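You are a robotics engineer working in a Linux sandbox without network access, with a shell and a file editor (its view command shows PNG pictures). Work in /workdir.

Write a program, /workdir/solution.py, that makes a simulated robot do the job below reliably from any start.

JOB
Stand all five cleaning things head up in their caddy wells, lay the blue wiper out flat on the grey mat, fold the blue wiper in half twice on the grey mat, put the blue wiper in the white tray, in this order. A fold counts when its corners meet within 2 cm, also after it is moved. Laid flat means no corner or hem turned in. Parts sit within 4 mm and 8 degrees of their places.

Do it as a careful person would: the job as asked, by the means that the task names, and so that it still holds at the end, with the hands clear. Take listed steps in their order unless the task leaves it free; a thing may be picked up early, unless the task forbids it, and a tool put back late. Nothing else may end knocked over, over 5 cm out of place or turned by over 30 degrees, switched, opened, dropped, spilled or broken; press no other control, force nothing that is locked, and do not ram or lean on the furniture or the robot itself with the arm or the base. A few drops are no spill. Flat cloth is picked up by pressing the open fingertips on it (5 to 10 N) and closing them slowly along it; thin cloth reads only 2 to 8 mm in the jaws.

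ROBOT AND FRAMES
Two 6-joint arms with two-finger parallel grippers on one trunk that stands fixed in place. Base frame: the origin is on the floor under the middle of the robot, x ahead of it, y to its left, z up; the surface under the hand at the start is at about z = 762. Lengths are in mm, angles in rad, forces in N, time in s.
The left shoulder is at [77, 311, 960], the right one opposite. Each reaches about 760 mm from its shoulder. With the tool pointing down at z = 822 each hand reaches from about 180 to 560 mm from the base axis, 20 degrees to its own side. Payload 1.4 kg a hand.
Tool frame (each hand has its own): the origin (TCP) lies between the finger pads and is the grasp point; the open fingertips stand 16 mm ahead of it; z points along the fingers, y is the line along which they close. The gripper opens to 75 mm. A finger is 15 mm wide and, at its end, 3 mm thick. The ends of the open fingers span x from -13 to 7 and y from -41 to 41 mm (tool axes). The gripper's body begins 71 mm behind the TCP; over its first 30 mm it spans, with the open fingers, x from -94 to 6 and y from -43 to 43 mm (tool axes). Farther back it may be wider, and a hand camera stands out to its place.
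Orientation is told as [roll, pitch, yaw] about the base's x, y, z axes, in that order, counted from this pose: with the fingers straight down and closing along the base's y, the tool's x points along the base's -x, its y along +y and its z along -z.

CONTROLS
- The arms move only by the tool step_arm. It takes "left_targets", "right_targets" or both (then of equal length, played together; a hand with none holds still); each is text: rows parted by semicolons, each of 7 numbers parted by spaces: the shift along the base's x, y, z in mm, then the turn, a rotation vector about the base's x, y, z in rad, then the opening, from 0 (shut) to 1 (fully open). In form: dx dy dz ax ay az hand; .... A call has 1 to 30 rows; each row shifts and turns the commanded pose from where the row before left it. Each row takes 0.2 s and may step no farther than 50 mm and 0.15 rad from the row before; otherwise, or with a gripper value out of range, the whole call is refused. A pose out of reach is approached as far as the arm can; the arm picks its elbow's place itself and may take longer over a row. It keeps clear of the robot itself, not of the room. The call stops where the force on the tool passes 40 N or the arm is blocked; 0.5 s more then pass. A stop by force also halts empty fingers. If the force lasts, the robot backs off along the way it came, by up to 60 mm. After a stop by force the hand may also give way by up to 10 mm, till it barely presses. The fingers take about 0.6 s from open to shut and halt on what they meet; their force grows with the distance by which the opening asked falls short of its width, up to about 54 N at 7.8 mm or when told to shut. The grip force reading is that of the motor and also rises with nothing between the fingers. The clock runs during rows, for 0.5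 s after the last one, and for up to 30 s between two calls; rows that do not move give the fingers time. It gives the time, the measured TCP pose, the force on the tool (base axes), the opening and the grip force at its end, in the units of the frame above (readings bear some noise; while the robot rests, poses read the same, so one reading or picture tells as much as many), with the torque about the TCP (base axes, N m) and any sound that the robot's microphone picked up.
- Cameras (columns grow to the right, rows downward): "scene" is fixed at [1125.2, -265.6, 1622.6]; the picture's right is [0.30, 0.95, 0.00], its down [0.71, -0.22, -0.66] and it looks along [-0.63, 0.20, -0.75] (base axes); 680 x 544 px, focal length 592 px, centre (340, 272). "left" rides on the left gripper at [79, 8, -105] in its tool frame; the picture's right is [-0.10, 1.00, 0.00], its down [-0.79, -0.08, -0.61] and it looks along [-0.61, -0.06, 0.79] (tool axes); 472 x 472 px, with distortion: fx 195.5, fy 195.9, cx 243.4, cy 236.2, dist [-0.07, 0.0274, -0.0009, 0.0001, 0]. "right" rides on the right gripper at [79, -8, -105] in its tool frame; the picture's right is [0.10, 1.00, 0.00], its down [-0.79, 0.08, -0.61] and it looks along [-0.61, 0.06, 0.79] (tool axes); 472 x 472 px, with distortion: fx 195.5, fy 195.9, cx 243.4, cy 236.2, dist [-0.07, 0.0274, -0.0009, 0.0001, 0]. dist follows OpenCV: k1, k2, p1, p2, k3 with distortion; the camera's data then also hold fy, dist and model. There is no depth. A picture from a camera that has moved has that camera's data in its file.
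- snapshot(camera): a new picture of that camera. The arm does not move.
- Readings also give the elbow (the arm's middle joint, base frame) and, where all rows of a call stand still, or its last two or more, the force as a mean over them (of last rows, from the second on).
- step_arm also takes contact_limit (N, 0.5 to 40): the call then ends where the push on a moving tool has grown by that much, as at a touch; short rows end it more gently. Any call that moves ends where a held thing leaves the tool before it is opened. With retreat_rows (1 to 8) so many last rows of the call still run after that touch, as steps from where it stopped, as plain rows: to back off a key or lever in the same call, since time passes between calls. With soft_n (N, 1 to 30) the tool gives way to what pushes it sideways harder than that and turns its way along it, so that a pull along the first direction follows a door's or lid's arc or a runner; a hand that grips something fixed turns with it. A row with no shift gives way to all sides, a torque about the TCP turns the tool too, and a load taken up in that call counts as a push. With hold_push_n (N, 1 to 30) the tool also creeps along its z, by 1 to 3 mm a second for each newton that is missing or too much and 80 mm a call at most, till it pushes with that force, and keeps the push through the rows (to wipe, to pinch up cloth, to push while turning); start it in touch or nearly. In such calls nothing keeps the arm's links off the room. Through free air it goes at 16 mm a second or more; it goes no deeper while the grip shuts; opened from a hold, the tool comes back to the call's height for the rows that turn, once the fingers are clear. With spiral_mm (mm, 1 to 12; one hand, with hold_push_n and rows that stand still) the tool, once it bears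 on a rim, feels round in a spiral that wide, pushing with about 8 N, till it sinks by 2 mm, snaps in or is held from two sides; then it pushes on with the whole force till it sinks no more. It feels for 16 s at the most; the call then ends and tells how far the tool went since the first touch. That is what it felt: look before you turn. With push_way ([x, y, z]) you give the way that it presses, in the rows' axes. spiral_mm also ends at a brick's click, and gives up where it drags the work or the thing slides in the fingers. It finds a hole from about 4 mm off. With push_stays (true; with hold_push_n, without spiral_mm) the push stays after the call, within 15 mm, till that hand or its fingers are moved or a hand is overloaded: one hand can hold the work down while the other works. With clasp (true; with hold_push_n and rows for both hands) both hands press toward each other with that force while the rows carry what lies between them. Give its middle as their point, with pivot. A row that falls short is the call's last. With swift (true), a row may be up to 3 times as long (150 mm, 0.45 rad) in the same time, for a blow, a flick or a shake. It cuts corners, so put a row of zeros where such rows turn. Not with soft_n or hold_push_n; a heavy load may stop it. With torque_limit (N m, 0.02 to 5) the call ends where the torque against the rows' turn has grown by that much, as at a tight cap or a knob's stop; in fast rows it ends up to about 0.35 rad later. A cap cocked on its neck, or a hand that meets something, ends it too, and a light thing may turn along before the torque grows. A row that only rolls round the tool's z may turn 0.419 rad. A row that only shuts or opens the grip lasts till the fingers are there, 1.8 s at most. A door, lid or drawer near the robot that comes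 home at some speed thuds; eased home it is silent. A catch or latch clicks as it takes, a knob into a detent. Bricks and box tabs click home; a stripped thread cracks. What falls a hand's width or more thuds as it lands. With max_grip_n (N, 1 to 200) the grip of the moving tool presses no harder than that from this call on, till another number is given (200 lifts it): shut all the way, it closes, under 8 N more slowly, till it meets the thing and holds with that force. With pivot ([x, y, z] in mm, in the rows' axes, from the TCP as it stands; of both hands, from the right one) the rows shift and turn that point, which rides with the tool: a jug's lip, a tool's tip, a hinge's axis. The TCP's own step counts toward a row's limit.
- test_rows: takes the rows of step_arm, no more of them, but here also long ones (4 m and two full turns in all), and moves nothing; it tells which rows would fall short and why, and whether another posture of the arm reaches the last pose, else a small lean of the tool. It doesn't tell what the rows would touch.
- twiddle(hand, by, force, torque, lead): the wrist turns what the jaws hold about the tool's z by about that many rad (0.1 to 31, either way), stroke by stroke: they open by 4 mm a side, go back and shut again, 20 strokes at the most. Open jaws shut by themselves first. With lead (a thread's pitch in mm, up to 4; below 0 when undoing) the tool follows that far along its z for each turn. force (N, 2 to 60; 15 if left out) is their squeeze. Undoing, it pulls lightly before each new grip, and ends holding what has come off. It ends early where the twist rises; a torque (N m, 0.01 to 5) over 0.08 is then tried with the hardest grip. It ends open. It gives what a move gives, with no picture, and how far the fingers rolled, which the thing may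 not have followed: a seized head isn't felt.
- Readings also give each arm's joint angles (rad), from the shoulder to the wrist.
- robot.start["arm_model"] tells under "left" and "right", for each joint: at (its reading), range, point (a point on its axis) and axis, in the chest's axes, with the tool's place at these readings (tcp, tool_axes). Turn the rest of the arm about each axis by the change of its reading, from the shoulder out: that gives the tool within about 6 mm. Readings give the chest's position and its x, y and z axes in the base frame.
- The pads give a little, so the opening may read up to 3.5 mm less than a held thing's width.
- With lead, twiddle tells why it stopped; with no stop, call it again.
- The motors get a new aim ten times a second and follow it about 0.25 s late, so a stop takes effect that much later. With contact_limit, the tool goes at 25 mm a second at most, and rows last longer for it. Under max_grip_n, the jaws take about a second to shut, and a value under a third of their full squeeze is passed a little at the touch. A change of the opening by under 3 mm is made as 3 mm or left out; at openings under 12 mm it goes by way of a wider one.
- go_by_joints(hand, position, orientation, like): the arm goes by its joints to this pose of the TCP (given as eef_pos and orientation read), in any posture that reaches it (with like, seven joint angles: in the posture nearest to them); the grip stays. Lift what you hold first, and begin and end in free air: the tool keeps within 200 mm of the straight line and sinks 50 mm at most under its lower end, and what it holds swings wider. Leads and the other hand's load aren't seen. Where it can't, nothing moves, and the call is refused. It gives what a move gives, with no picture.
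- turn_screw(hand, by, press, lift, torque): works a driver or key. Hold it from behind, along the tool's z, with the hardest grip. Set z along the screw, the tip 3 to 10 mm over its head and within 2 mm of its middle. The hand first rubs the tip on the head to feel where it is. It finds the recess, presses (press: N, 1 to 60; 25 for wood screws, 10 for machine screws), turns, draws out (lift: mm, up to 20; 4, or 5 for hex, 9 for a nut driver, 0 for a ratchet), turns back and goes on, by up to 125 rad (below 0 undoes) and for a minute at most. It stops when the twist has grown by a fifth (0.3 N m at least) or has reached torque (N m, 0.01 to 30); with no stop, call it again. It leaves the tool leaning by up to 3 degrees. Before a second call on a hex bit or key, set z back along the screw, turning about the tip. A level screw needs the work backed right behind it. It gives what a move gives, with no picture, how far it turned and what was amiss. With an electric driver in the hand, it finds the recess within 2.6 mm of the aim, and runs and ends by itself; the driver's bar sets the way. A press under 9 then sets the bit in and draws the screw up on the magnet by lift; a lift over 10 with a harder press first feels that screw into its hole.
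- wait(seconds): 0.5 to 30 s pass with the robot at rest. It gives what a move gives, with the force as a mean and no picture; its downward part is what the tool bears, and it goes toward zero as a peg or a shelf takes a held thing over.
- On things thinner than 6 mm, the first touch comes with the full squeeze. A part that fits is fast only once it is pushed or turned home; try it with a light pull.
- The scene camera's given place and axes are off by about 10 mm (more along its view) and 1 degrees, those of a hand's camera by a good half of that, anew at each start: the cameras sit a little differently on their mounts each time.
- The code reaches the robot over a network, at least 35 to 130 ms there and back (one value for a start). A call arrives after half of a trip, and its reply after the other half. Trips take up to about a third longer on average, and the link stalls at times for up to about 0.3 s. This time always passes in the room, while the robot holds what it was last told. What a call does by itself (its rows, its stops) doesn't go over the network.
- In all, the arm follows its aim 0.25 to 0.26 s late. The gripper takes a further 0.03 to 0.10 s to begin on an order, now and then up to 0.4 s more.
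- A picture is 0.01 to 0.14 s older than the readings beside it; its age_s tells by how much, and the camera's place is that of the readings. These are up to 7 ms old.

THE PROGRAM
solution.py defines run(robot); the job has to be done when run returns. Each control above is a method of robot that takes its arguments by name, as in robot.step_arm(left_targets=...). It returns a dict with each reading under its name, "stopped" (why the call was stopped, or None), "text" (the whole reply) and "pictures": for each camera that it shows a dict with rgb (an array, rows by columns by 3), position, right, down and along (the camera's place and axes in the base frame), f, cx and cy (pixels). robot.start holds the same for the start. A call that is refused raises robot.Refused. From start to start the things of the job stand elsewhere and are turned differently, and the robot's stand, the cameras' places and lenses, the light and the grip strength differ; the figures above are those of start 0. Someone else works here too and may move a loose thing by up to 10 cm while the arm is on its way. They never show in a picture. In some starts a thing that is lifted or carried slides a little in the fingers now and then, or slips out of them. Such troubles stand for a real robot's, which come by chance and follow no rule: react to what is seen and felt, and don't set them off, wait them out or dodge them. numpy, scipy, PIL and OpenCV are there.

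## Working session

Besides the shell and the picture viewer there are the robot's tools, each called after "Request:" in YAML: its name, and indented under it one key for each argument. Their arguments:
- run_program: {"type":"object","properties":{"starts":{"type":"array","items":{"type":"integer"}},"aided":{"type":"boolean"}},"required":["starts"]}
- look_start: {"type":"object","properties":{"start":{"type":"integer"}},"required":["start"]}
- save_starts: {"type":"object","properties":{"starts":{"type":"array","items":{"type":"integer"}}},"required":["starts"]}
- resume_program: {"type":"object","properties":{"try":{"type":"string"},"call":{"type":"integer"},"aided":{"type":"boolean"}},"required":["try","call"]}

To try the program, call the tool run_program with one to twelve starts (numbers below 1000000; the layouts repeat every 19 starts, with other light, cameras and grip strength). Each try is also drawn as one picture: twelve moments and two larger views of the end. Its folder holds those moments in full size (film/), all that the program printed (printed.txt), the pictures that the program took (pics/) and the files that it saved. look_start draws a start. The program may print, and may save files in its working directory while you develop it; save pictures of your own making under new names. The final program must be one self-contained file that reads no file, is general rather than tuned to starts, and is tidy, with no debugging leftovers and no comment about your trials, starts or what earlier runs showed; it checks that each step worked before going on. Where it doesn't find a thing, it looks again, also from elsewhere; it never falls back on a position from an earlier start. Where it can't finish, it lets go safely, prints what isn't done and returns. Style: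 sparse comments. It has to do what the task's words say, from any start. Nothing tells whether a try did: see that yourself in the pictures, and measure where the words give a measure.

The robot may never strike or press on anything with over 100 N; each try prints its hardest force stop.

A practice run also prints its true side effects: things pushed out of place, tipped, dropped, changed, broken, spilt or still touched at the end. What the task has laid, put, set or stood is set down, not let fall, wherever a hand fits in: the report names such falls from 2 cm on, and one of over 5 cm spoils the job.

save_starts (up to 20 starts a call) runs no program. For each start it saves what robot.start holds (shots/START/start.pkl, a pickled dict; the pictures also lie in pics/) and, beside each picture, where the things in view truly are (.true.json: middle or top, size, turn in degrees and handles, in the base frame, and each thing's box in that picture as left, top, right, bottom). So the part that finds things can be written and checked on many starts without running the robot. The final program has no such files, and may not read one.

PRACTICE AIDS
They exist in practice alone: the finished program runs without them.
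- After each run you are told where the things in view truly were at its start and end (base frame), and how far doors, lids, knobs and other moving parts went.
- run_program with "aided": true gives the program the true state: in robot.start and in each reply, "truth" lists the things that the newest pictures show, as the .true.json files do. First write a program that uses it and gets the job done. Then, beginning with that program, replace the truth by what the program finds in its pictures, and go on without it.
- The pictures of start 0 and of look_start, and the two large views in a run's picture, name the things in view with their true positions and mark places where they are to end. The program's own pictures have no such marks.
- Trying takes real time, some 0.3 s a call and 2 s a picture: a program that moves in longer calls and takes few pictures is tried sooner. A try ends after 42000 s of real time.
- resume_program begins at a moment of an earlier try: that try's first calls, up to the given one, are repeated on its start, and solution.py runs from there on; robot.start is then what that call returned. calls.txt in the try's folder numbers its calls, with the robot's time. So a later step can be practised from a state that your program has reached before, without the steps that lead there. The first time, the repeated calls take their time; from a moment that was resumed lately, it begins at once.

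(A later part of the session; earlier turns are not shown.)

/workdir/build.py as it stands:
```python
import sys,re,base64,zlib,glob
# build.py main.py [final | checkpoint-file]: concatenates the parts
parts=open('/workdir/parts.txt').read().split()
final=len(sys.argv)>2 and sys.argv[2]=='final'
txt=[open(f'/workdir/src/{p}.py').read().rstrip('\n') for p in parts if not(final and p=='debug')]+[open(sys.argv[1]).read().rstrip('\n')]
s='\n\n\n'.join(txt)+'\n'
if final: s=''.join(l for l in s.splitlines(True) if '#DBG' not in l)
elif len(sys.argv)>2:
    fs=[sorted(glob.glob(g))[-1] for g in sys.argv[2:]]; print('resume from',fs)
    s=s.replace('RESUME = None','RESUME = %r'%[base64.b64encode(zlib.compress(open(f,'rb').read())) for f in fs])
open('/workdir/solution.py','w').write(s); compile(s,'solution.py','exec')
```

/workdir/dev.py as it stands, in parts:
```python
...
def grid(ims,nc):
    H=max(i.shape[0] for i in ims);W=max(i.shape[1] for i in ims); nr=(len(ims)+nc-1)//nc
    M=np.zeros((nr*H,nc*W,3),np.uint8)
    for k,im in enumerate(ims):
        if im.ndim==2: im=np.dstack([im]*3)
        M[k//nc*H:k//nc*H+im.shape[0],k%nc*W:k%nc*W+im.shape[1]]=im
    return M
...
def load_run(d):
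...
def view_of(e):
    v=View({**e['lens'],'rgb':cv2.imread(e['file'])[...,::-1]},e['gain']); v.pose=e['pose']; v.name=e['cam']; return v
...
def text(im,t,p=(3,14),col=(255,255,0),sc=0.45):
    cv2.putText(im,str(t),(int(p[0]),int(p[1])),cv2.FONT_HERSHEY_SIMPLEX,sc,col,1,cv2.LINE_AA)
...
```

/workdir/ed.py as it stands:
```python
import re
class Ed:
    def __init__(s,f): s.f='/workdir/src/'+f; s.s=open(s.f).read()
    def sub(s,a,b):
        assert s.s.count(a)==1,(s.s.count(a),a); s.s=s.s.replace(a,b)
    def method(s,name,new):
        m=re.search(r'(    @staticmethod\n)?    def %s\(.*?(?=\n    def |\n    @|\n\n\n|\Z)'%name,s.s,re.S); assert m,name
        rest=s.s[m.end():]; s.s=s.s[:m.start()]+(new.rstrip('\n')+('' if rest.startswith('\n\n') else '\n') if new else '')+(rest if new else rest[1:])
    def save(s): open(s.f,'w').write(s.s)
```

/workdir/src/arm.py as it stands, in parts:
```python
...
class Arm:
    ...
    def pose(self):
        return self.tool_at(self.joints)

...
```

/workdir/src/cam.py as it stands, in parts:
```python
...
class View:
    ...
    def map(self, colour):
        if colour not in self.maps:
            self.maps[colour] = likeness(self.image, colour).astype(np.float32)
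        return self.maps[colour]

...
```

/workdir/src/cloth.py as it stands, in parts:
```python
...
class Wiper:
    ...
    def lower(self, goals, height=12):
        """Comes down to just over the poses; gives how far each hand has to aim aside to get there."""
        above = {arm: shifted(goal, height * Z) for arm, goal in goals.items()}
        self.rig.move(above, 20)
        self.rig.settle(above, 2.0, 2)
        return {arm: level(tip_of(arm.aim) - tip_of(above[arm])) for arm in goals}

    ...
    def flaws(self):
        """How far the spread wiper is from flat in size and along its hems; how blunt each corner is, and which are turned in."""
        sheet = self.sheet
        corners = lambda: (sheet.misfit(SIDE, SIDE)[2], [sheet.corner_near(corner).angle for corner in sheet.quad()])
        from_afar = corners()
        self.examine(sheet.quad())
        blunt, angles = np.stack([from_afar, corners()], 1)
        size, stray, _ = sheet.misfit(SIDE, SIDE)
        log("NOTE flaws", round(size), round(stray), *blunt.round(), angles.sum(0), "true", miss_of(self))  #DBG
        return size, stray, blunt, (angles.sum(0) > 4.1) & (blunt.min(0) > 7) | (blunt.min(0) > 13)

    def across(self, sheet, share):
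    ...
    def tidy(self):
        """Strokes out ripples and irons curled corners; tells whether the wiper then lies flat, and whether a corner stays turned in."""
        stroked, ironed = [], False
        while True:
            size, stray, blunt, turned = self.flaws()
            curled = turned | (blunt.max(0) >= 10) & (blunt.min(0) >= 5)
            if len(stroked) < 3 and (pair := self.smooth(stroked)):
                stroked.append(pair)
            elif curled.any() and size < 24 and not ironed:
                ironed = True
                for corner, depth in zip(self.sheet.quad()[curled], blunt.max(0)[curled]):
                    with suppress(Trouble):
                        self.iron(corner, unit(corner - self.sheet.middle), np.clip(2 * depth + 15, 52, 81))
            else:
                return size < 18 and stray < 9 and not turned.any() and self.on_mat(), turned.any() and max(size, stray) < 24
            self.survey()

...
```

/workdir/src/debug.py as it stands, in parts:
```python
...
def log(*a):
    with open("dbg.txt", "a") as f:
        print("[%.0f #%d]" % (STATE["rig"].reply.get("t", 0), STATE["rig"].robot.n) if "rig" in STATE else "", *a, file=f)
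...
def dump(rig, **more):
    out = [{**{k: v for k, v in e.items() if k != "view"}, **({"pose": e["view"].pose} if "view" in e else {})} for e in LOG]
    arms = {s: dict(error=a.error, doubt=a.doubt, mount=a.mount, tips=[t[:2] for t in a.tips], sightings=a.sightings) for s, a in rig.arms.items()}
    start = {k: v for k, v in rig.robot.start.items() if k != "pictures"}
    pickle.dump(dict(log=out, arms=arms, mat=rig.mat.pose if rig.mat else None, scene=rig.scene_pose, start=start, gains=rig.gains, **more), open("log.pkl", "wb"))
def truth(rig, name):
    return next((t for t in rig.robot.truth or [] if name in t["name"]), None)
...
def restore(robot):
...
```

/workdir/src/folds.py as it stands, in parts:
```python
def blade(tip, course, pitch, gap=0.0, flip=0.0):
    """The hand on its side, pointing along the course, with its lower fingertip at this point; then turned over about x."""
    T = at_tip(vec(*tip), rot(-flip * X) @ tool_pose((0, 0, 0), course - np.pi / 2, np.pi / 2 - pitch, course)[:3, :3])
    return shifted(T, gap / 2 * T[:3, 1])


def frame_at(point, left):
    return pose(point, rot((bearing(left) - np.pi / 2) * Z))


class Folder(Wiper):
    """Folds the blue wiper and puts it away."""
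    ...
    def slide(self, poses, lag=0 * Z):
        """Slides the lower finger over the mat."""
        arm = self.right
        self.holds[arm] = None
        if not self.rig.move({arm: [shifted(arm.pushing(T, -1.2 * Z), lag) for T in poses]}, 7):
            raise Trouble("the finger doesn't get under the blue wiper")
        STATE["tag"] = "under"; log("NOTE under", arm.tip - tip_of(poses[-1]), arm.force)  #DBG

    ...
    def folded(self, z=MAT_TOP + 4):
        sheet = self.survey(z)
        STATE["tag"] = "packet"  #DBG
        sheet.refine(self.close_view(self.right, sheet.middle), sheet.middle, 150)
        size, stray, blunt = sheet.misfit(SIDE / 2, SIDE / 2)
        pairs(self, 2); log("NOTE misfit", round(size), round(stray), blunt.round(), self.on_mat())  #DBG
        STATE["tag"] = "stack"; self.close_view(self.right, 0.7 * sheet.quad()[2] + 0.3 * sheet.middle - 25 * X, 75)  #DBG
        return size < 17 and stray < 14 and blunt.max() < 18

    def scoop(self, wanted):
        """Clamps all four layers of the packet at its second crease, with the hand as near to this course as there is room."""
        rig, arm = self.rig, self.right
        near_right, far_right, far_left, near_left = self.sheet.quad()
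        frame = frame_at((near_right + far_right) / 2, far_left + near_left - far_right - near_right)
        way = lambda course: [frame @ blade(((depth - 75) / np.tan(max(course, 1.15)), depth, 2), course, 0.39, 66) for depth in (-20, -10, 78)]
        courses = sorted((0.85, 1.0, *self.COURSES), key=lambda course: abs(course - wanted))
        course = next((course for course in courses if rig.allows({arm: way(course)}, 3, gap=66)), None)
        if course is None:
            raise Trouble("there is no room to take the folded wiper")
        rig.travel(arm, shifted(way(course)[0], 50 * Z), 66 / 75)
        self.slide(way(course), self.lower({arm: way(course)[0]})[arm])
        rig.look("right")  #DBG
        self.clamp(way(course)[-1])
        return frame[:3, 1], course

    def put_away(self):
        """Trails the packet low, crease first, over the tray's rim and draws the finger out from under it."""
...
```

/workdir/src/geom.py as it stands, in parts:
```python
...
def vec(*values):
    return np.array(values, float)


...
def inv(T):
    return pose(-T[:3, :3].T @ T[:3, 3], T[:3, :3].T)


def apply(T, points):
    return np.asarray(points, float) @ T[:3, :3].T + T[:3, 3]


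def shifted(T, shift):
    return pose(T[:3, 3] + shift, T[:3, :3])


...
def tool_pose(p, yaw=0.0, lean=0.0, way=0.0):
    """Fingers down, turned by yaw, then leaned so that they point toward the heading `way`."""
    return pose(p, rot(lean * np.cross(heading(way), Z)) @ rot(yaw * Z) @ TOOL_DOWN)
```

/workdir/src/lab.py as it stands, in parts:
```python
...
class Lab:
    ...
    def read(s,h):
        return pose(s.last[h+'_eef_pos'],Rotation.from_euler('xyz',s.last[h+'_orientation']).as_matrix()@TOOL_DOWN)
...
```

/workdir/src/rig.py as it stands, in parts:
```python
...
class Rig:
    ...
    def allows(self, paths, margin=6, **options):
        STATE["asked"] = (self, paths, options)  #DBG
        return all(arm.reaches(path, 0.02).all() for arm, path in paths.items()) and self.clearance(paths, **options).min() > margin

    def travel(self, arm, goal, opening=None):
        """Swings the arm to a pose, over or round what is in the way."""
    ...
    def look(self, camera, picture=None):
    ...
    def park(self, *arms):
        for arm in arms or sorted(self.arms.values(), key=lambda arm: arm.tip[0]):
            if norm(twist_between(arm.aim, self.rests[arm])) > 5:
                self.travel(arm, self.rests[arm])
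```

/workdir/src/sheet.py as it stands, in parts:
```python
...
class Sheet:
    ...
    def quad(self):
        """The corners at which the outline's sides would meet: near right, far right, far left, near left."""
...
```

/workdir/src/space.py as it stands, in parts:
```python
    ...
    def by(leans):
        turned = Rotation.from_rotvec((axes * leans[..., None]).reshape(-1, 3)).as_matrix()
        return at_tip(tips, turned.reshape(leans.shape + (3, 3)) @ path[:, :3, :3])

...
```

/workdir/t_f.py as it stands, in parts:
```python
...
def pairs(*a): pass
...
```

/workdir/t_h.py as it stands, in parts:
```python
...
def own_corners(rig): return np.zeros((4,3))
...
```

```bash
cd /workdir && cat src/rig.py
```

```text
class Trouble(Exception):
    """Something that the current step can't cope with."""


def between(A, B, count):
    twist = twist_between(A, B)
    return [nudged(A, twist * (k + 1) / count) for k in range(count)]


def steps_for(A, B, speed):
    twist = twist_between(A, B)
    return max(1, int(np.ceil(max(norm(twist[:3]) / speed, norm(twist[3:]) * 335 / speed))))


def find_square(view, colour, half, z):
    """Pose of the level rectangle of this colour that stands out best from the table."""
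    cell, best = 6.0, (-1.0, None)
    ticks = np.arange(-150, 151) * cell
    for yaw in np.radians(np.arange(-45, 45, 5)):
        frame = pose((450, 0, z), rot(yaw * Z))
        points = apply(frame, np.stack(np.meshgrid(ticks, ticks, [0], indexing="ij"), -1)[:, :, 0])
        own, table = (view.evidence(points, name)[0] for name in (colour, "table"))
        inner, outer = (tuple(np.round(2 * (np.array(half)[::-1] + more) / cell).astype(int) | 1) for more in (-3, 20))
        total = lambda image, size: cv2.boxFilter(image, -1, size, normalize=False, borderType=cv2.BORDER_CONSTANT)
        ring = (total(table - own, outer) - total(table - own, inner)) / (np.prod(outer) - np.prod(inner))
        score = (total(own - table, inner) / np.prod(inner) + ring) / 2
        at = np.unravel_index(score.argmax(), score.shape)
        if score[at] > best[0]:
            best = (float(score[at]), pose(points[at], frame[:3, :3]))
    return best[1]


def rest_pose(arm, eye):
    """The pose beside the robot in which the arm hides the least of the table from this eye."""
    sights = unit(np.array(list(itertools.product(range(250, 701, 50), range(-300, 251, 50), [TABLE]))) - eye)
    poses = [tool_pose(level(arm.chain.base) + reach * heading(way) + 1010 * Z, way - 0.1 * arm.sign, 0.15, way)
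             for reach, way in zip((232, 232, 380, 380), arm.sign * vec(0.6, 1.0, 1.4, 1.8))]
    centres, radii = arm.balls(poses)
    hides = np.linalg.norm(np.cross((centres - eye)[:, :, None], sights), axis=-1) < radii[:, None] + 15
    return poses[hides.any(1).sum(1).argmin()]


class Rig:
    """The robot: motion in true poses, and pictures with true camera poses."""

    def __init__(self, robot):
        self.robot = robot
        self.arms = {side: Arm(robot.start, side) for side in SIDES}
        self.left, self.right = self.arms["left"], self.arms["right"]
        self.gains = {camera: vec(1.06, 1, 1) for camera in ("scene", *SIDES)}
        self.rests = {arm: rest_pose(arm, vec(*robot.start["pictures"]["scene"]["position"])) for arm in self.arms.values()}
        self.scene_pose = self.mat = None
        self.solids = {}
        self.reply = robot.start

    def other(self, arm):
        return self.right if arm is self.left else self.left

    def note(self, reply):
        self.reply = reply
        for arm in self.arms.values():
            arm.take(reply)

    def wait(self, seconds):
        self.note(self.robot.wait(seconds=seconds))

    def play(self, paths, openings=None, **options):
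        """Plays one row for each true pose; False if the robot stopped or fell short."""
        count = max(len(path) for path in paths.values())
        commands, grips = {}, {}
        for arm, path in paths.items():
            path = np.array(list(path) + [path[-1]] * (count - len(path)))
            joints = arm.joints_for(path)
            if (arm.chain.margin(joints) < min(-0.03, arm.chain.margin(arm.joints) - 0.03)).any():
                raise Trouble(f"a move lies beyond the {arm.side} arm's reach")
            commands[arm] = arm.chain.forward(joints)
            grips[arm] = np.broadcast_to((openings or {}).get(arm, arm.opening), count)
        rows = {arm: [] for arm in paths}
        for k in range(count):
            before = {arm: commands[arm][k - 1] if k else arm.command for arm in paths}
            parts = max(steps_for(before[arm], commands[arm][k], 147 if options.get("swift") else 49) for arm in paths)
            for arm in paths:
                twist = twist_between(before[arm], commands[arm][k]) / parts
                twist[np.abs(twist) < vec(*[0.02] * 3, *[1e-4] * 3)] = 0
                rows[arm] += [np.r_[twist, grips[arm][k]]] * parts
        for first in range(0, len(rows[arm]), 30):
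            batch = {arm: rows[arm][first:first + 30] for arm in paths}
            text = {arm.side + "_targets": ";".join(" ".join(f"{v:.5f}" for v in row) for row in batch[arm]) for arm in paths}
            self.note(self.robot.step_arm(**text, **options))
            stopped = self.reply["stopped"] or any("out of reach" in key for key in self.reply)
            for arm in paths:
                arm.opening = batch[arm][-1][6]
                for row in batch[arm]:
                    arm.command = nudged(arm.command, row[:6])
                trace(self, arm, batch[arm], options)  #DBG
                if stopped or "hold_push_n" in options or "soft_n" in options:
                    arm.command = arm.reading
                if stopped and np.ptp(grips[arm]):
                    arm.opening = min(1.0, arm.gap / 75)
            if stopped:
                log("stopped", self.reply["stopped"], [self.reply[key] for key in self.reply if "out of reach" in key])  #DBG
                return False
        return True

    def plan(self, goals, speed=40, starts=None):
        """Straight moves, together, through one pose or a list of poses for each arm."""
        stops = {arm: [starts[arm] if starts else arm.aim, *np.reshape(goal, (-1, 4, 4))] for arm, goal in goals.items()}
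        paths = {arm: [] for arm in goals}
        for k in range(1, len(next(iter(stops.values())))):
            count = max(steps_for(way[k - 1], way[k], speed) for way in stops.values())
            for arm, way in stops.items():
                paths[arm] += between(way[k - 1], way[k], count)
        return paths

    def move(self, goals, speed=40, openings=None, **options):
        return self.play(self.plan(goals, speed), openings, **options)

    def clearance(self, paths, gap=None, skip=()):
        """For each row, the least distance of the moving arms from the things, the trunk and each other."""
        solids = [body for name, body in self.solids.items() if name not in skip]
        balls = {arm: arm.balls(paths[arm], gap) if arm in paths else arm.balls([arm.aim]) for arm in self.arms.values()}
        return np.min([apart(*balls.values()) - 10] + [room(balls[arm], solids) for arm in paths], 0)

    def allows(self, paths, margin=6, **options):
        STATE["asked"] = (self, paths, options)  #DBG
        return all(arm.reaches(path, 0.02).all() for arm, path in paths.items()) and self.clearance(paths, **options).min() > margin

    def travel(self, arm, goal, opening=None):
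        """Swings the arm to a pose, over or round what is in the way."""
        if arm.tip[2] < TABLE + 35:
            self.play({arm: leaned(arm, between(arm.aim, shifted(arm.aim, 60 * Z), 3))})
        start, gap = arm.aim, max(arm.gap, 75 * (opening or 0))
        lowest = lambda path: np.min((lambda centres, radii: centres[..., 2] - radii)(*arm.balls(path, gap)), -1)
        floor = min(TABLE + 80, lowest([start, goal]).min() - 3)
        ends = self.clearance({arm: [start, goal]}, gap)
        if ends[1] < -4:
            raise Trouble(f"there is no room for the {arm.side} arm")
        raised = lambda T, z, aside=0: leaned(arm, shifted(T, vec(0, aside * arm.sign, max(0, z - T[2, 3]))))[0]
        ways = [[]] + [[raised(start, z, aside), raised(goal, z, aside)] for aside in (0, 70) for z in (860, 920, 980, 1040)]
        ways += [[raised(start, z), self.rests[arm], raised(goal, z)] for z in (920, 1020)]
        for margin in (min(25, ends.min() - 3), min(8, ends.min() - 5)):
            for way in ways:
                stops = [start, *way, goal]
                path = np.concatenate([self.joint_path(arm, a, b) for a, b in zip(stops, stops[1:])])
                if self.allows({arm: path}, margin, gap=gap) and lowest(path).min() > floor:
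                    if self.play({arm: path}, None if opening is None else {arm: opening}):
                        return
                    raise Trouble(f"the {arm.side} arm was stopped on its way")
        raise Trouble(f"there is no free way for the {arm.side} arm")

    def settle(self, goals, within=1.2, tries=3):
        """Aims beyond the goals by what the joints' friction holds the tools back."""
        for _ in range(tries):
            misses = {arm: level(tip_of(goal) - arm.tip) for arm, goal in goals.items()}
            aims = {arm: [shifted(arm.aim, miss)] for arm, miss in misses.items()
                    if within < norm(miss) < 15 and arm.reaches(shifted(arm.aim, miss), -0.025)}
            if not aims:
                break
            self.play(aims)

    def joint_path(self, arm, start, goal, speed=42):
        first, last = arm.joints_for(np.array([start, goal]))
        rough = arm.tool_at(np.linspace(first, last, 7))
        count = max(steps_for(a, b, speed / 6) for a, b in zip(rough, rough[1:]))
        return arm.tool_at(np.linspace(first, last, count + 1)[1:])

    def grip(self, openings, rows=1, **options):
        still = {arm: [arm.aim] * rows for arm in openings}
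        ramps = {arm: np.linspace(arm.opening, value, rows + 1)[1:] for arm, value in openings.items()}
        return self.play(still, ramps, **options)

    def look(self, camera, picture=None):
        picture = picture or self.robot.snapshot(camera=camera)["pictures"][camera]
        view = View(picture, self.gains[camera])
        view.name = camera
        if camera in self.arms:
            arm = self.arms[camera]
            view.pose = arm.pose @ arm.true_mount()
            for corners in (PALM, finger_corners(arm.gap, -1), finger_corners(arm.gap, 1)):
                view.cover(apply(arm.pose, corners))
        elif self.scene_pose is not None:
            view.pose = self.scene_pose
        for arm in self.arms.values():
            if arm.side != camera and self.scene_pose is not None:
                view.cover_balls(*arm.balls(arm.pose))
        record(self, view, picture)  #DBG
        return view

    def balance(self, view):
        ticks = np.linspace(-0.9, 0.9, 25)
        points = apply(self.mat.pose, np.stack(np.meshgrid(*np.outer(MAT_HALF, ticks), [0]), -1).reshape(-1, 3))
        pixels = view.project(points)
        colours = view.sample(pixels[view.shows(pixels)])
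        colours = colours[likeness(colours, "white") > 0.1]
        if len(colours) > 40:
            grey = np.median(colours, 0)
            self.gains[view.name] = self.gains[view.name] * (140 if view.name == "scene" else grey[1]) / grey

    def find_mat(self):
        """Finds the mat, which then is the landmark for all cameras."""
        view = self.look("scene")
        self.mat = Body(MAT, find_square(view, "white", MAT_HALF, MAT_TOP))
        self.balance(view)
        view, fits = self.look("scene"), []
        for shift in (0, 35 * X, -35 * X, 35 * Y, -35 * Y):
            mat = Body(MAT, shifted(self.mat.pose, shift), spread_of((15, 15, 0.01), (0.001, 0.001, 4)))
            view.pose, view.spread = view.told, spread_of(10, 0.7)
            align([view], [mat], (14, 8, 4, 2, 2))
            fits.append((mat.share, mat.pose, view.pose))
            if mat.share > 0.75:
                break
        share, self.mat.pose, place = max(fits, key=lambda fit: fit[0])
        log("mat share %.2f" % share, len(fits))  #DBG
        self.scene_pose = place if share > 0.5 else None
        return share > 0.5

    def learn(self, arm):
        """Takes a picture with the hand's camera and improves the arm's model from the mat in it."""
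        view = self.look(arm.side)
        self.register(arm, view)
        return view

    def register(self, arm, view):
        told, spread, wide = view.pose, arm.camera_spread(arm.joints), spread_of(25, 4)
        doubt = np.sqrt(np.diag(spread))
        starts = [(told, spread, 4 + 3 * doubt[:3].max() + 630 * doubt[3:].max()), (told, wide, 28)]
        if not arm.sightings:
            starts += [(shifted(told, self.mat.pose[:3, 3] - find_square(view, "white", MAT_HALF, MAT_TOP)[:3, 3]), wide, 40)]
        found = share = 0
        for view.pose, view.spread, reach in starts:
            align([view], [self.mat], [r for r in (40, 28, 18, 12, 8, 5) if r <= reach] + [3, 2, 2])
            if self.mat.found > 1.12 * found:
                found, share, best = self.mat.found, self.mat.share, (view.pose, view.info)
            if share > 0.88:
                break
        view.pose, view.spread = told, None
        log("register", arm.side, "found %.0f share %.2f" % (found, share), found and twist_between(told, best[0]) * vec(1, 1, 1, 57.3, 57.3, 57.3))  #DBG
        if found < 50 or share < 0.5:
            return False
        view.pose, view.info = best
        if not self.left.sightings + self.right.sightings:
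            # The hand knows its place better than the scene camera knows the mat's.
            shift = level((arm.reading - view.pose @ inv(arm.mount))[:3, 3])
            view.pose, self.mat.pose, self.scene_pose = (shifted(T, shift) for T in (view.pose, self.mat.pose, self.scene_pose))
        arm.add_sighting(view, arm.joints)
        arm.calibrate()
        return True

    def calibrate(self, arm):
        """Shows the mat to the hand's camera from several postures."""
        centre, side = self.mat.pose[:3, 3], arm.sign
        looks = [(-20, 20, 235, 0.0, 0.15, 0.0), (10, 110, 200, -0.9, 0.3, -0.6), (30, -40, 180, 0.7, 0.35, 0.0),
                 (110, 90, 190, -1.5, 0.55, 0.0), (-70, 120, 170, -0.5, 0.5, -1.6), (-60, 10, 240, 0.2, 0.55, 0.2),
                 (-40, 170, 230, -1.3, 0.3, 1.0), (230, 30, 155, -0.3, 0.45, -0.3)]
        for x, y, z, yaw, lean, way in looks:
            place = centre + vec(x, y * side, z)
            place[0] = max(place[0], 350)
            for back in range(0, 300, 15):
                goal = tool_pose(place - back * unit((place - arm.chain.base) * vec(1, 1, 0)), yaw * side, lean, way * side)
                if arm.reaches(goal, 0.08):
                    self.play({arm: self.joint_path(arm, arm.aim, goal)}, {arm: 1.0})
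                    self.wait(0.5)
                    view = self.look(arm.side)
                    if self.register(arm, view):
                        if len(arm.sightings) == 1:
                            self.balance(view)
                        arm.add_fingertips(view)
                    break
        if len(arm.sightings) < 3:
            raise Trouble(f"the {arm.side} hand's camera could not be calibrated on the mat")
        arm.calibrate()

    def park(self, *arms):
        for arm in arms or sorted(self.arms.values(), key=lambda arm: arm.tip[0]):
            if norm(twist_between(arm.aim, self.rests[arm])) > 5:
                self.travel(arm, self.rests[arm])
```

```bash
cd /workdir && PYTHONPATH=. python3 - <<'E'
from ed import Ed
e=Ed('cloth.py')
e.sub('''        return size, stray, blunt, (angles.sum(0) > 4.1) & (blunt.min(0) > 7) | (blunt.min(0) > 13)
''','''        # A near corner that stands up looks whole from beyond, but blunt from close by.
        standing = (2 * blunt[1] - blunt[0]) * (1, 0, 0, 1)
        turned = (angles.sum(0) > 4.1) & (blunt.min(0) > 7) | (blunt.min(0) > 13) | (standing > 12)
        return size, stray, blunt.max(0), turned | (standing > 8.5) | (blunt.max(0) >= 10) & (blunt.min(0) >= 5), turned
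''')
e.sub('''how blunt each corner is, and which are turned in."""''','''how blunt the corners are, which curl and which are turned in."""''')
e.sub('''            size, stray, blunt, turned = self.flaws()
            curled = turned | (blunt.max(0) >= 10) & (blunt.min(0) >= 5)
''','''            size, stray, blunt, curled, turned = self.flaws()
''')
e.sub("blunt.max(0)[curled]","blunt[curled]")
e.save()
e=Ed('folds.py')
e.sub("return size < 17 and stray < 14 and blunt.max() < 18","return size < 17 and stray < 14 and (blunt < (18, 18, 10.5, 18)).all()")
e.save()
E
cat > src/exp_z.py <<'E'
def run(robot):
    rig, more = restore(robot); w = Folder(rig); arm = rig.right
    try:
        w.folded(); rig.park()
        near_right, far_right, far_left, near_left = w.sheet.quad()
        frame = frame_at((near_right + far_right) / 2, far_left + near_left - far_right - near_right)
        eyes = (tool_pose(apply(frame, vec(-73, 40, 0)), way, lean, way) @ pose((-20, 0, -d)) for d in (70, 100, 130) for way in (-0.3, -0.5, -0.8, -1.0) for lean in (0.5, 0.4, 0.3, 0.1, 0))
        rig.travel(rig.left, next(T for T in eyes if rig.allows({rig.left: [T]}, 10, gap=75)), 1.0)
        course = 1.15
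        at = lambda depth, z=2: frame @ blade(((depth - 75) / np.tan(course), depth, z), course, 0.39, 66)
        rig.travel(arm, shifted(at(-20), 50 * Z), 66 / 75)
        lag = w.lower({arm: at(-20)})[arm]
        for depths in ((-20, -10), (5,), (17,), (29,), (41,), (53,), (65,), (78,)):
            w.slide([at(d) for d in depths], lag)
            rig.look("left"); rig.look("right"); pairs(w, depths[-1]); log("top", truth(rig, "blue wiper")["top_z"], apply(inv(frame), arm.tip), apply(inv(frame), own_corners(rig)).mean(0))
    except Exception: import traceback; log(traceback.format_exc()[-700:])
    dump(rig)
E
grep "over rim" runs/122_start118/dbg.txt; python3 build.py src/exp_z.py runs/122_start118/cp_0388_stage3.pkl; cat cv.py
```

```text
[711 #402] NOTE over rim [-2. 45. 40.] [-72.4  -8.8] [ 96.4 114.3] -14 0 0.85 0.9
resume from ['runs/122_start118/cp_0388_stage3.pkl']
# cv.py ncols size run_start:lo-hi[/tag,tag] ... : upright crops of hand views / scene crops round the cloth, with true corners
exec(open('dev.py').read())
nc,S=int(sys.argv[1]),int(sys.argv[2]); ims=[]
for a in sys.argv[3:]:
    a,_,tags=a.partition('/'); r,rg=a.split(':'); r=r.replace('_','_start'); D=load_run('runs/'+r)
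    rgs=[list(map(int,x.split('-'))) for x in rg.split(',')]
    for e in D['log']:
        if not any(x[0]<=e['n']<=x[-1] for x in rgs) or tags and e['tag'] not in tags.split(','): continue
        v=view_of(e); t=tdict(e['truth'] or []).get('blue wiper'); im=np.clip(v.raw*v.image.mean((0,1))/v.raw.mean((0,1))*1.15,0,255).astype(np.uint8)
        c=fixed_of(D,np.array(t['own_corners'])) if t else np.zeros((0,3)); px=v.project(c)
        if e['cam']=='scene':
            m=ndimage.label(v.map('wiper')>.6)[0]; m=m==1+np.bincount(m.ravel())[1:].argmax(); ys,xs=np.nonzero(m)
            h=max(np.ptp(xs),np.ptp(ys))//2+14; o=vec((xs.min()+xs.max())//2-h,(ys.min()+ys.max())//2-h); w=2*h
        else:
            w=int(os.environ.get('W',260)); o=vec(243-w//2,215-w*.6)
        s=S/w; A=np.array([[s,0,-o[0]*s],[0,s,-o[1]*s]])
        if e['cam']!='scene': A=np.array([[-1,0,S],[0,-1,S]])@np.r_[A,[[0,0,1]]]
        im=cv2.warpAffine(im,A,(S,S),flags=cv2.INTER_CUBIC)
        for k,p in enumerate(px): dots(im,A@np.r_[p,1],[(255,0,0),(0,255,0),(255,255,0),(255,0,255)][k],r=2)
        text(im,f"{r[9:]} #{e['n']} {e['tag']}"); ims.append(im)
save('a',grid(ims,nc))
```

```bash
cd /workdir && python3 t_6.py 121 122 > /tmp/t6.txt; python3 - <<'E'
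import re
rows=[]
for l in open('/tmp/t6.txt'):
    p=l.split(); r,s,n=p[1],p[2],int(p[3])
    c=[x for x in open(f'/workdir/runs/{r}_start{s}/dbg.txt') if 'over rim' in x and 0<int(re.search(r'#(\d+)',x).group(1))-n<6]
    if c: rows.append((float(c[0].split()[-2]),l.rstrip()))
for c,l in sorted(rows): print(c,l)
E
```

```text
0.85   1 122 111 366 outer(  3, -0) top 12 -> under 29 moved 16 gap 2.4 open 0.27 top 12
0.85   1 122 111 533 outer(  0,  1) top 15 -> under 32 moved 16 gap 2.6 open 0.26 top 15
0.85   2 122 100 713 outer(  7, -2) top 14 -> under 35 moved 12 gap 2.7 open 0.27 top 13
0.85   2 122 129 382 outer( -3,  3) top 14 -> under 32 moved 14 gap 2.7 open 0.25 top 12
0.85   3 122 125 649 outer(  7, -1) top 15 -> under 32 moved 17 gap 2.3 open 0.26 top 14
0.85   4 122 127 426 outer( -3,  5) top 16 -> under 32 moved 17 gap 2.7 open 0.27 top 15
0.85   7 122 118 400 outer( -5, 10) top 15 -> under 44 moved 19 gap 3.8 open 0.23 top 27
0.85   9 121  99 640 outer( 10,  4) top 15 -> under 45 moved 24 gap 3.4 open 0.23 top 38
0.85   9 121 110 339 outer( -4, 11) top 15 -> under 22 moved 60 gap 2.5 open 0.26 top 13
0.85  -0 122 129 723 outer( -0, -0) top 19 -> under 35 moved 27 gap 2.7 open 0.27 top 19
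0.85  -1 122 115 482 outer( -7,  3) top 23 -> under 31 moved 16 gap 2.6 open 0.26 top 25
0.85  -2 122 131 333 outer(  1, -2) top 13 -> under 34 moved 14 gap 2.7 open 0.26 top 12
0.85  -6 121  96 842 outer(  0, -6) top 16 -> under 38 moved 22 gap 4.5 open 0.22 top 29
0.85  10 122 125 473 outer( -2, 11) top 16 -> under 29 moved 56 gap 2.6 open 0.26 top 12
0.85  11 121 110 519 outer(  1, 11) top 18 -> under 27 moved 64 gap 3.0 open 0.26 top 17
0.85  15 121  96 664 outer(  4, 14) top 18 -> under 42 moved 25 gap 3.8 open 0.24 top 27
0.85  17 122 131 604 outer( 12, 11) top 21 -> under 42 moved 15 gap 3.9 open 0.23 top 34
0.85  24 122 131 775 outer( 24, 12) top 15 -> under 34 moved  7 gap 2.7 open 0.26 top 13
0.85  38 122 100 486 outer( 26, 24) top 16 -> under 30 moved 25 gap 2.9 open 0.26 top 12
1.0   1 121 101 394 outer( -9,  5) top 17 -> under 32 moved 30 gap 6.9 open 0.24 top 20
1.0   1 121 103 497 outer(  1,  1) top 21 -> under 26 moved 59 gap 3.3 open 0.26 top 16
1.0   2 122 116 387 outer(  1,  2) top 12 -> under 29 moved 16 gap 2.4 open 0.27 top 12
1.0   2 122 116 633 outer(  2,  1) top 15 -> under 31 moved 17 gap 2.8 open 0.26 top 14
1.0   2 122 129 545 outer(  5, -1) top 16 -> under 32 moved 17 gap 2.7 open 0.26 top 15
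1.0   3 121 101 822 outer(-10,  8) top 19 -> under 33 moved 18 gap 2.8 open 0.27 top 17
1.0   3 121 105 385 outer( -4,  4) top 19 -> under 30 moved 34 gap 2.9 open 0.27 top 19
1.0   4 121 107 496 outer(  8,  0) top 20 -> under 26 moved 57 gap 3.1 open 0.26 top 16
1.0   4 121 107 659 outer(  8,  0) top 21 -> under 26 moved 59 gap 2.7 open 0.26 top 18
1.0   5 121 105 551 outer( 10, -0) top 18 -> under 31 moved 26 gap 2.9 open 0.26 top 15
1.0   5 121 105 839 outer(  4,  2) top 18 -> under 31 moved 29 gap 7.4 open 0.26 top 19
1.0   6 121  97 751 outer( -1,  6) top 19 -> under 33 moved 20 gap 2.5 open 0.27 top 17
1.0   8 121 103 668 outer(  7,  4) top 19 -> under 26 moved 38 gap 2.6 open 0.27 top 17
1.0   9 121  97 550 outer(  2,  8) top 14 -> under 26 moved 25 gap 2.7 open 0.27 top 12
1.0  -0 121 101 577 outer( -3,  1) top 14 -> under 32 moved 12 gap 2.8 open 0.27 top 15
1.0  -1 121 102 345 outer( -6,  2) top 11 -> under 36 moved 20 gap 4.3 open 0.25 top 23
1.0  -2 121  97 345 outer(  3, -3) top 18 -> under 31 moved 22 gap 2.7 open 0.26 top 15
1.0  10 121 102 742 outer(  4,  8) top 15 -> under 31 moved 21 gap 2.3 open 0.27 top 14
1.0  13 122 114 389 outer(  7,  9) top 16 -> under 30 moved 42 gap 3.5 open 0.27 top 22
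1.15  -3 122 123 485 outer( -5, -1) top 23 -> under 29 moved 25 gap 3.0 open 0.26 top 20
```

```bash
cd /workdir && sed -i 's/course = 1.15/course = 0.85/; s|np.tan(course)|np.tan(1.15)|' src/exp_z.py && python3 build.py src/exp_z.py runs/122_start118/cp_0388_stage3.pkl
```

```text
resume from ['runs/122_start118/cp_0388_stage3.pkl']
```

Request:
resume_program:
  try: "122_start118"
  call: 388
  aided: true

```text
start 118: the program ran to its end; ended at 719 s after 35 calls; force stops 0; side effects: esd wiper is still touched; picture: runs/123_start118/film.png
truly, at the start (base frame, mm): cleaning caddy middle [582.0, 373.0, 778.0], turned -88.0 degrees; alcohol dispenser middle [486.0, 301.0, 806.0], turned -71.0 degrees; swab tube middle [471.0, 513.0, 803.0], turned -132.0 degrees; flux pen middle [312.0, 366.0, 767.0], turned -5.0 degrees; board brush middle [386.0, 375.0, 776.0], turned 0.0 degrees; cleaning gel bottle middle [721.0, 378.0, 804.0], turned -149.0 degrees; blue wiper middle [402.0, -250.0, 780.0], its own corners [[353.0, -205.0, 762.0], [352.0, -314.0, 782.0], [437.0, -320.0, 772.0], [475.0, -178.0, 761.0]], 25% lying open; grey mat top [505.0, 50.0, 762.0], turned -90.0 degrees; wiper tray top [668.0, -267.0, 764.0], turned -86.0 degrees
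truly, at the end (base frame, mm): cleaning caddy middle [578.0, 373.0, 778.0], turned -88.0 degrees; alcohol dispenser middle [574.0, 448.0, 812.0], turned -26.0 degrees; swab tube middle [578.0, 397.0, 809.0], turned -25.0 degrees; flux pen middle [579.0, 358.0, 826.0], turned 74.0 degrees; board brush middle [579.0, 324.0, 830.0], turned 93.0 degrees; cleaning gel bottle middle [582.0, 287.0, 810.0], turned -132.0 degrees; blue wiper middle [445.0, 132.0, 765.0], its own corners [[508.0, 203.0, 763.0], [508.0, 205.0, 764.0], [503.0, 214.0, 765.0], [502.0, 212.0, 766.0]], 25% lying open; grey mat top [505.0, 50.0, 762.0], turned -90.0 degrees; wiper tray top [668.0, -267.0, 764.0], turned -86.0 degrees; white tray middle [668.0, -267.0, 772.0], turned -86.0 degrees
```

```bash
cd /workdir; grep "top\|PAIRS\|Error" runs/123_start118/dbg.txt | sed 's/ xy .*//' | cut -c1-150; cat > lv2.py <<'E'
# lv2.py run cam ncols size W: upright crops of one hand camera
exec(open('dev.py').read())
D=load_run('runs/'+sys.argv[1].replace('_','_start')); cam=sys.argv[2]; nc,S,w=map(int,sys.argv[3:6]); ims=[]; o=None
for e in D['log']:
    if e['cam']!=cam or e['tag'] not in ('under','shut'): continue
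    v=view_of(e); im=np.clip(v.raw*v.image.mean((0,1))/v.raw.mean((0,1))*1.15,0,255).astype(np.uint8)
    if o is None or cam=='right':
        ys,xs=np.nonzero(v.map('wiper')>.6); o=vec(xs.mean()-w/2,ys.mean()-w/2)
    s=S/w; A=np.array([[-1,0,S],[0,-1,S]])@np.array([[s,0,-o[0]*s],[0,s,-o[1]*s],[0,0,1]])
    im=cv2.warpAffine(im,A,(S,S),flags=cv2.INTER_CUBIC); text(im,f"#{e['n']}"); ims.append(im)
save('a',grid(ims,nc))
E
python3 lv2.py 123_118 left 4 400 240
```

```text
[686 #390] SURVEY open 0.26 area 0.25 misfit [153.   2.   2.   2.   6.   1.] quad [146. 148. 141. 142.] D [ 2. 12. 11. 10.  9.  3.] z [2. 3. 4. 5.] to
[692 #393] PAIRS 2 [ 2. 12. 11. 10.  9.  3.]
[710 #404] PAIRS -10 [ 2. 12. 11. 10.  9.  3.]
[710 #404] top 777.0 [-29.7  -7.   34.4] [ 75.1 139.6   3.3]
[711 #407] PAIRS 5 [ 2. 12. 11. 10.  9.  3.]
[711 #407] top 777.0 [-21.1   8.7  34.6] [ 75.1 139.6   3.3]
[712 #410] PAIRS 17 [ 2. 12. 11. 10.  9.  2.]
[712 #410] top 782.0 [-16.7  20.1  34.5] [ 75.7 140.5   3.3]
[714 #413] PAIRS 29 [ 2. 12. 11. 10.  9.  3.]
[714 #413] top 783.0 [-9.3 32.  34.5] [ 80.9 151.8   3.3]
[715 #416] PAIRS 41 [ 2. 12. 11. 10.  9.  2.]
[715 #416] top 783.0 [-3.6 42.5 34.3] [ 85.4 163.3   3.3]
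[716 #419] PAIRS 53 [ 2. 12. 11. 10.  9.  3.]
[716 #419] top 783.0 [ 3.  54.3 34.1] [ 90.7 176.7   3.3]
[718 #422] PAIRS 65 [ 2. 12. 11. 10.  9.  2.]
[718 #422] top 784.0 [ 6.9 63.  33.9] [ 94.6 184.2   3.3]
[718 #423] stopped None ['row 1 (row 1: the arm would meet the other arm; short by 4.0 mm and 0.0 rad)']
```

View /workdir/v/a.png

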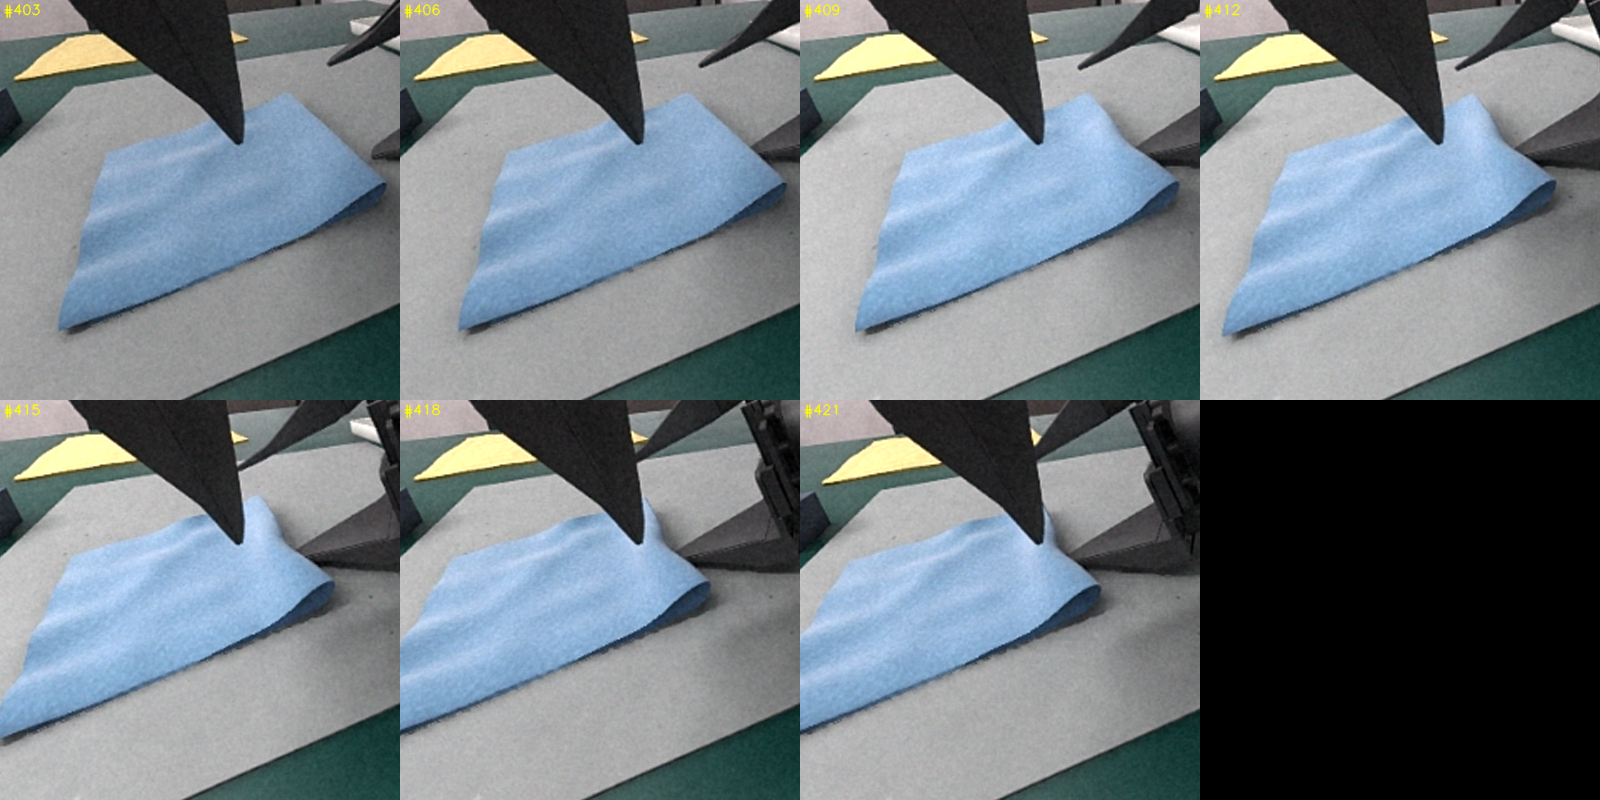

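```bash
cd /workdir && python3 t_6.py 117 121 122 > /tmp/t6.txt; cat > t_14.py <<'E'
# t_6 rows (in /tmp/t6.txt) sorted by how far the packet slid, with corner distances before and after
import re,numpy as np
rows=[]
for l in open('/tmp/t6.txt'):
    p=l.split(); r,s,n=p[1],p[2],int(p[3]); L=open(f'/workdir/runs/{r}_start{s}/dbg.txt').read().splitlines(); N=lambda x:int(re.search(r'#(\d+)',x).group(1))
    P=[(N(x),max(map(float,re.search(r'PAIRS 2 \[([^\]]*)',x).group(1).split()),default=99)) for x in L if 'PAIRS 2 [' in x]
    a=[v for k,v in P if k<n][-1]; b=next((v for k,v in P if k>n),-1); m=next((x.split('misfit')[1][:-6] for x in L if 'NOTE misfit' in x and N(x)>n),'')
    rows.append((int(re.search(r'moved *(-?\d+)',l).group(1)),l[4:].rstrip().replace('outer','').replace('top','t')+' | %2.0f -> %2.0f %s'%(a,b,m)))
for c,l in sorted(rows): print(l)
E
python3 t_14.py
```

```text
122 131 775 ( 24, 12) t 15 -> under 34 moved  7 gap 2.7 open 0.26 t 13 | 28 -> 13  7 2 [3. 2. 2. 9.]
121 101 577 ( -3,  1) t 14 -> under 32 moved 12 gap 2.8 open 0.27 t 15 | 14 -> 14  6 2 [1. 7. 3. 3.]
122 100 713 (  7, -2) t 14 -> under 35 moved 12 gap 2.7 open 0.27 t 13 |  8 ->  7  6 3 [ 5.  3.  7. 10.]
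122 129 382 ( -3,  3) t 14 -> under 32 moved 14 gap 2.7 open 0.25 t 12 |  7 ->  6  6 2 [3. 1. 2. 5.]
122 131 333 (  1, -2) t 13 -> under 34 moved 14 gap 2.7 open 0.26 t 12 |  5 ->  5  5 2 [2. 2. 2. 4.]
122 131 604 ( 12, 11) t 21 -> under 42 moved 15 gap 3.9 open 0.23 t 34 | 24 -> 11  44 3 [4. 9. 1. 7.]
122 111 366 (  3, -0) t 12 -> under 29 moved 16 gap 2.4 open 0.27 t 12 |  7 ->  6  7 3 [2. 2. 7. 6.]
122 111 533 (  0,  1) t 15 -> under 32 moved 16 gap 2.6 open 0.26 t 15 |  8 ->  6  4 5 [2. 3. 5. 5.]
122 115 482 ( -7,  3) t 23 -> under 31 moved 16 gap 2.6 open 0.26 t 25 | 14 -> 13  11 5 [2. 4. 1. 5.]
122 116 387 (  1,  2) t 12 -> under 29 moved 16 gap 2.4 open 0.27 t 12 | 10 ->  8  5 3 [1. 3. 4. 6.]
117  86 328 (  7, -6) t 18 -> under 31 moved 17 gap 2.3 open 0.26 t 15 | 11 -> 10  6 2 [4. 5. 1. 7.]
117  86 481 ( -7,  8) t 17 -> under 30 moved 17 gap 2.6 open 0.27 t 18 | 14 -> 11  6 4 [3. 2. 3. 4.]
122 116 633 (  2,  1) t 15 -> under 31 moved 17 gap 2.8 open 0.26 t 14 |  9 -> 10  2 3 [2. 3. 3. 4.]
122 125 649 (  7, -1) t 15 -> under 32 moved 17 gap 2.3 open 0.26 t 14 |  8 ->  8  5 3 [2. 5. 3. 5.]
122 127 426 ( -3,  5) t 16 -> under 32 moved 17 gap 2.7 open 0.27 t 15 |  7 ->  6  9 5 [2. 4. 2. 3.]
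122 129 545 (  5, -1) t 16 -> under 32 moved 17 gap 2.7 open 0.26 t 15 | 10 ->  7  5 4 [3. 4. 1. 8.]
117  79 599 ( 16, -8) t 14 -> under 28 moved 18 gap 2.6 open 0.26 t 13 | 18 -> 18  13 2 [5. 1. 7. 8.]
117  79 866 ( -5,  1) t 15 -> under 32 moved 18 gap 2.6 open 0.26 t 13 | 13 -> 12  13 2 [3. 0. 2. 3.]
121 101 822 (-10,  8) t 19 -> under 33 moved 18 gap 2.8 open 0.27 t 17 | 20 -> 18  2 4 [3. 1. 4. 3.]
117  81 397 (  0, -5) t 21 -> under 33 moved 19 gap 2.7 open 0.26 t 19 | 17 -> 15  11 3 [1. 6. 9. 4.]
117  91 327 ( -7,  4) t 14 -> under 33 moved 19 gap 2.8 open 0.26 t 13 |  9 ->  9  6 2 [2. 2. 2. 3.]
122 118 400 ( -5, 10) t 15 -> under 44 moved 19 gap 3.8 open 0.23 t 27 | 12 ->  8  45 5 [4. 6. 3. 4.]
121  97 751 ( -1,  6) t 19 -> under 33 moved 20 gap 2.5 open 0.27 t 17 | 12 -> 10  5 6 [2. 3. 3. 3.]
121 102 345 ( -6,  2) t 11 -> under 36 moved 20 gap 4.3 open 0.25 t 23 |  7 ->  8  23 3 [2. 6. 2. 4.]
121 102 742 (  4,  8) t 15 -> under 31 moved 21 gap 2.3 open 0.27 t 14 | 14 -> 10  5 2 [2. 3. 2. 6.]
117  89 691 (-14, 14) t 16 -> under 31 moved 22 gap 2.7 open 0.27 t 16 | 20 -> 21  7 5 [ 4.  1. 16.  9.]
121  96 842 (  0, -6) t 16 -> under 38 moved 22 gap 4.5 open 0.22 t 29 | 10 -> 10  37 6 [4. 4. 7. 7.]
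121  97 345 (  3, -3) t 18 -> under 31 moved 22 gap 2.7 open 0.26 t 15 |  7 ->  7  4 2 [2. 2. 1. 2.]
121  99 640 ( 10,  4) t 15 -> under 45 moved 24 gap 3.4 open 0.23 t 38 | 12 ->  8  36 5 [ 4.  6.  3. 12.]
121  96 664 (  4, 14) t 18 -> under 42 moved 25 gap 3.8 open 0.24 t 27 | 32 -> 23  22 6 [ 4.  2.  6. 11.]
121  97 550 (  2,  8) t 14 -> under 26 moved 25 gap 2.7 open 0.27 t 12 | 11 ->  7  4 1 [2. 5. 2. 4.]
122 100 486 ( 26, 24) t 16 -> under 30 moved 25 gap 2.9 open 0.26 t 12 | 42 -> 10  7 5 [4. 1. 7. 5.]
122 123 485 ( -5, -1) t 23 -> under 29 moved 25 gap 3.0 open 0.26 t 20 | 23 -> 19  3 3 [0. 2. 1. 6.]
121 105 551 ( 10, -0) t 18 -> under 31 moved 26 gap 2.9 open 0.26 t 15 | 13 -> 11  6 5 [3. 2. 4. 6.]
122 129 723 ( -0, -0) t 19 -> under 35 moved 27 gap 2.7 open 0.27 t 19 | 41 -> 41  6 4 [ 2.  2. 16.  1.]
117  80 392 ( -2, 14) t 21 -> under 39 moved 29 gap 4.0 open 0.26 t 19 | 17 -> 11  8 3 [ 5.  5. 10.  6.]
121 105 839 (  4,  2) t 18 -> under 31 moved 29 gap 7.4 open 0.26 t 19 |  6 -> 12  10 4 [3. 3. 3. 8.]
117  86 635 ( -8,  1) t 11 -> under 37 moved 30 gap 3.6 open 0.25 t 27 | 11 -> 12  12 2 [6. 1. 1. 9.]
121 101 394 ( -9,  5) t 17 -> under 32 moved 30 gap 6.9 open 0.24 t 20 | 17 -> 17  4 3 [4. 9. 4. 3.]
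117  82 615 ( -5, -5) t 16 -> under 39 moved 31 gap 3.8 open 0.24 t 28 | 16 -> 24  32 3 [2. 1. 3. 5.]
117  82 449 (-10, -5) t 13 -> under 35 moved 34 gap 3.5 open 0.24 t 31 | 12 -> 19  22 3 [4. 2. 3. 5.]
121 105 385 ( -4,  4) t 19 -> under 30 moved 34 gap 2.9 open 0.27 t 19 | 17 -> 13  7 6 [2. 3. 2. 3.]
121 103 668 (  7,  4) t 19 -> under 26 moved 38 gap 2.6 open 0.27 t 17 | 12 -> 12  6 3 [3. 2. 1. 9.]
122 114 389 (  7,  9) t 16 -> under 30 moved 42 gap 3.5 open 0.27 t 22 | 12 -> 11  12 3 [ 3.  3.  7. 14.]
117  88 745 ( -5,  4) t 19 -> under 30 moved 46 gap 3.5 open 0.26 t 22 | 14 -> 13  6 2 [3. 6. 2. 9.]
122 125 473 ( -2, 11) t 16 -> under 29 moved 56 gap 2.6 open 0.26 t 12 | 16 ->  5  6 3 [4. 1. 2. 4.]
121 107 496 (  8,  0) t 20 -> under 26 moved 57 gap 3.1 open 0.26 t 16 | 14 -> 12  8 2 [ 3.  3.  2. 12.]
121 103 497 (  1,  1) t 21 -> under 26 moved 59 gap 3.3 open 0.26 t 16 | 13 -> 12  7 3 [3. 1. 2. 5.]
121 107 659 (  8,  0) t 21 -> under 26 moved 59 gap 2.7 open 0.26 t 18 | 14 -> 11  7 2 [2. 7. 3. 8.]
121 110 339 ( -4, 11) t 15 -> under 22 moved 60 gap 2.5 open 0.26 t 13 | 13 ->  6  4 3 [3. 1. 2. 6.]
117  79 417 ( -2,  8) t 18 -> under 26 moved 61 gap 2.6 open 0.26 t 19 | 12 ->  8  9 3 [3. 0. 1. 3.]
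117  84 607 (-10,  0) t 22 -> under 26 moved 61 gap 2.9 open 0.27 t 16 | 80 -> 83  6 3 [ 3.  5.  5. 11.]
121 110 519 (  1, 11) t 18 -> under 27 moved 64 gap 3.0 open 0.26 t 17 | 12 ->  6  8 5 [4. 2. 1. 5.]
```

```bash
cd /workdir && sed -i 's|((depth - 75) / np.tan(max(course, 1.15)), depth, 2), course, 0.39, 66) for depth in (-20, -10, 78)|((depth - 44) / np.tan(max(course, 1.15)), depth, 2), course, 0.39, 66) for depth in (-20, -10, 47)|' src/folds.py && grep -c "10, 47" src/folds.py && cat > src/exp_v.py <<'E'
def run(robot):
    rig, more = restore(robot); w = Folder(rig); arm = rig.right
    try:
        w.folded(); w.put_away()
    except Exception: import traceback; log(traceback.format_exc()[-700:])
    dump(rig)
E
ls runs/117_start82 runs/121_start102 | grep stage3; python3 build.py src/exp_v.py runs/122_start118/cp_0388_stage3.pkl 'runs/121_start102/cp_03*_stage3.pkl' 'runs/117_start82/cp_04*_stage3.pkl'
```

```text
1
cp_0437_stage3.pkl
cp_0471_stage3.pkl
cp_0602_stage3.pkl
cp_0331_stage3.pkl
cp_0729_stage3.pkl
resume from ['runs/122_start118/cp_0388_stage3.pkl', 'runs/121_start102/cp_0331_stage3.pkl', 'runs/117_start82/cp_0471_stage3.pkl']
```

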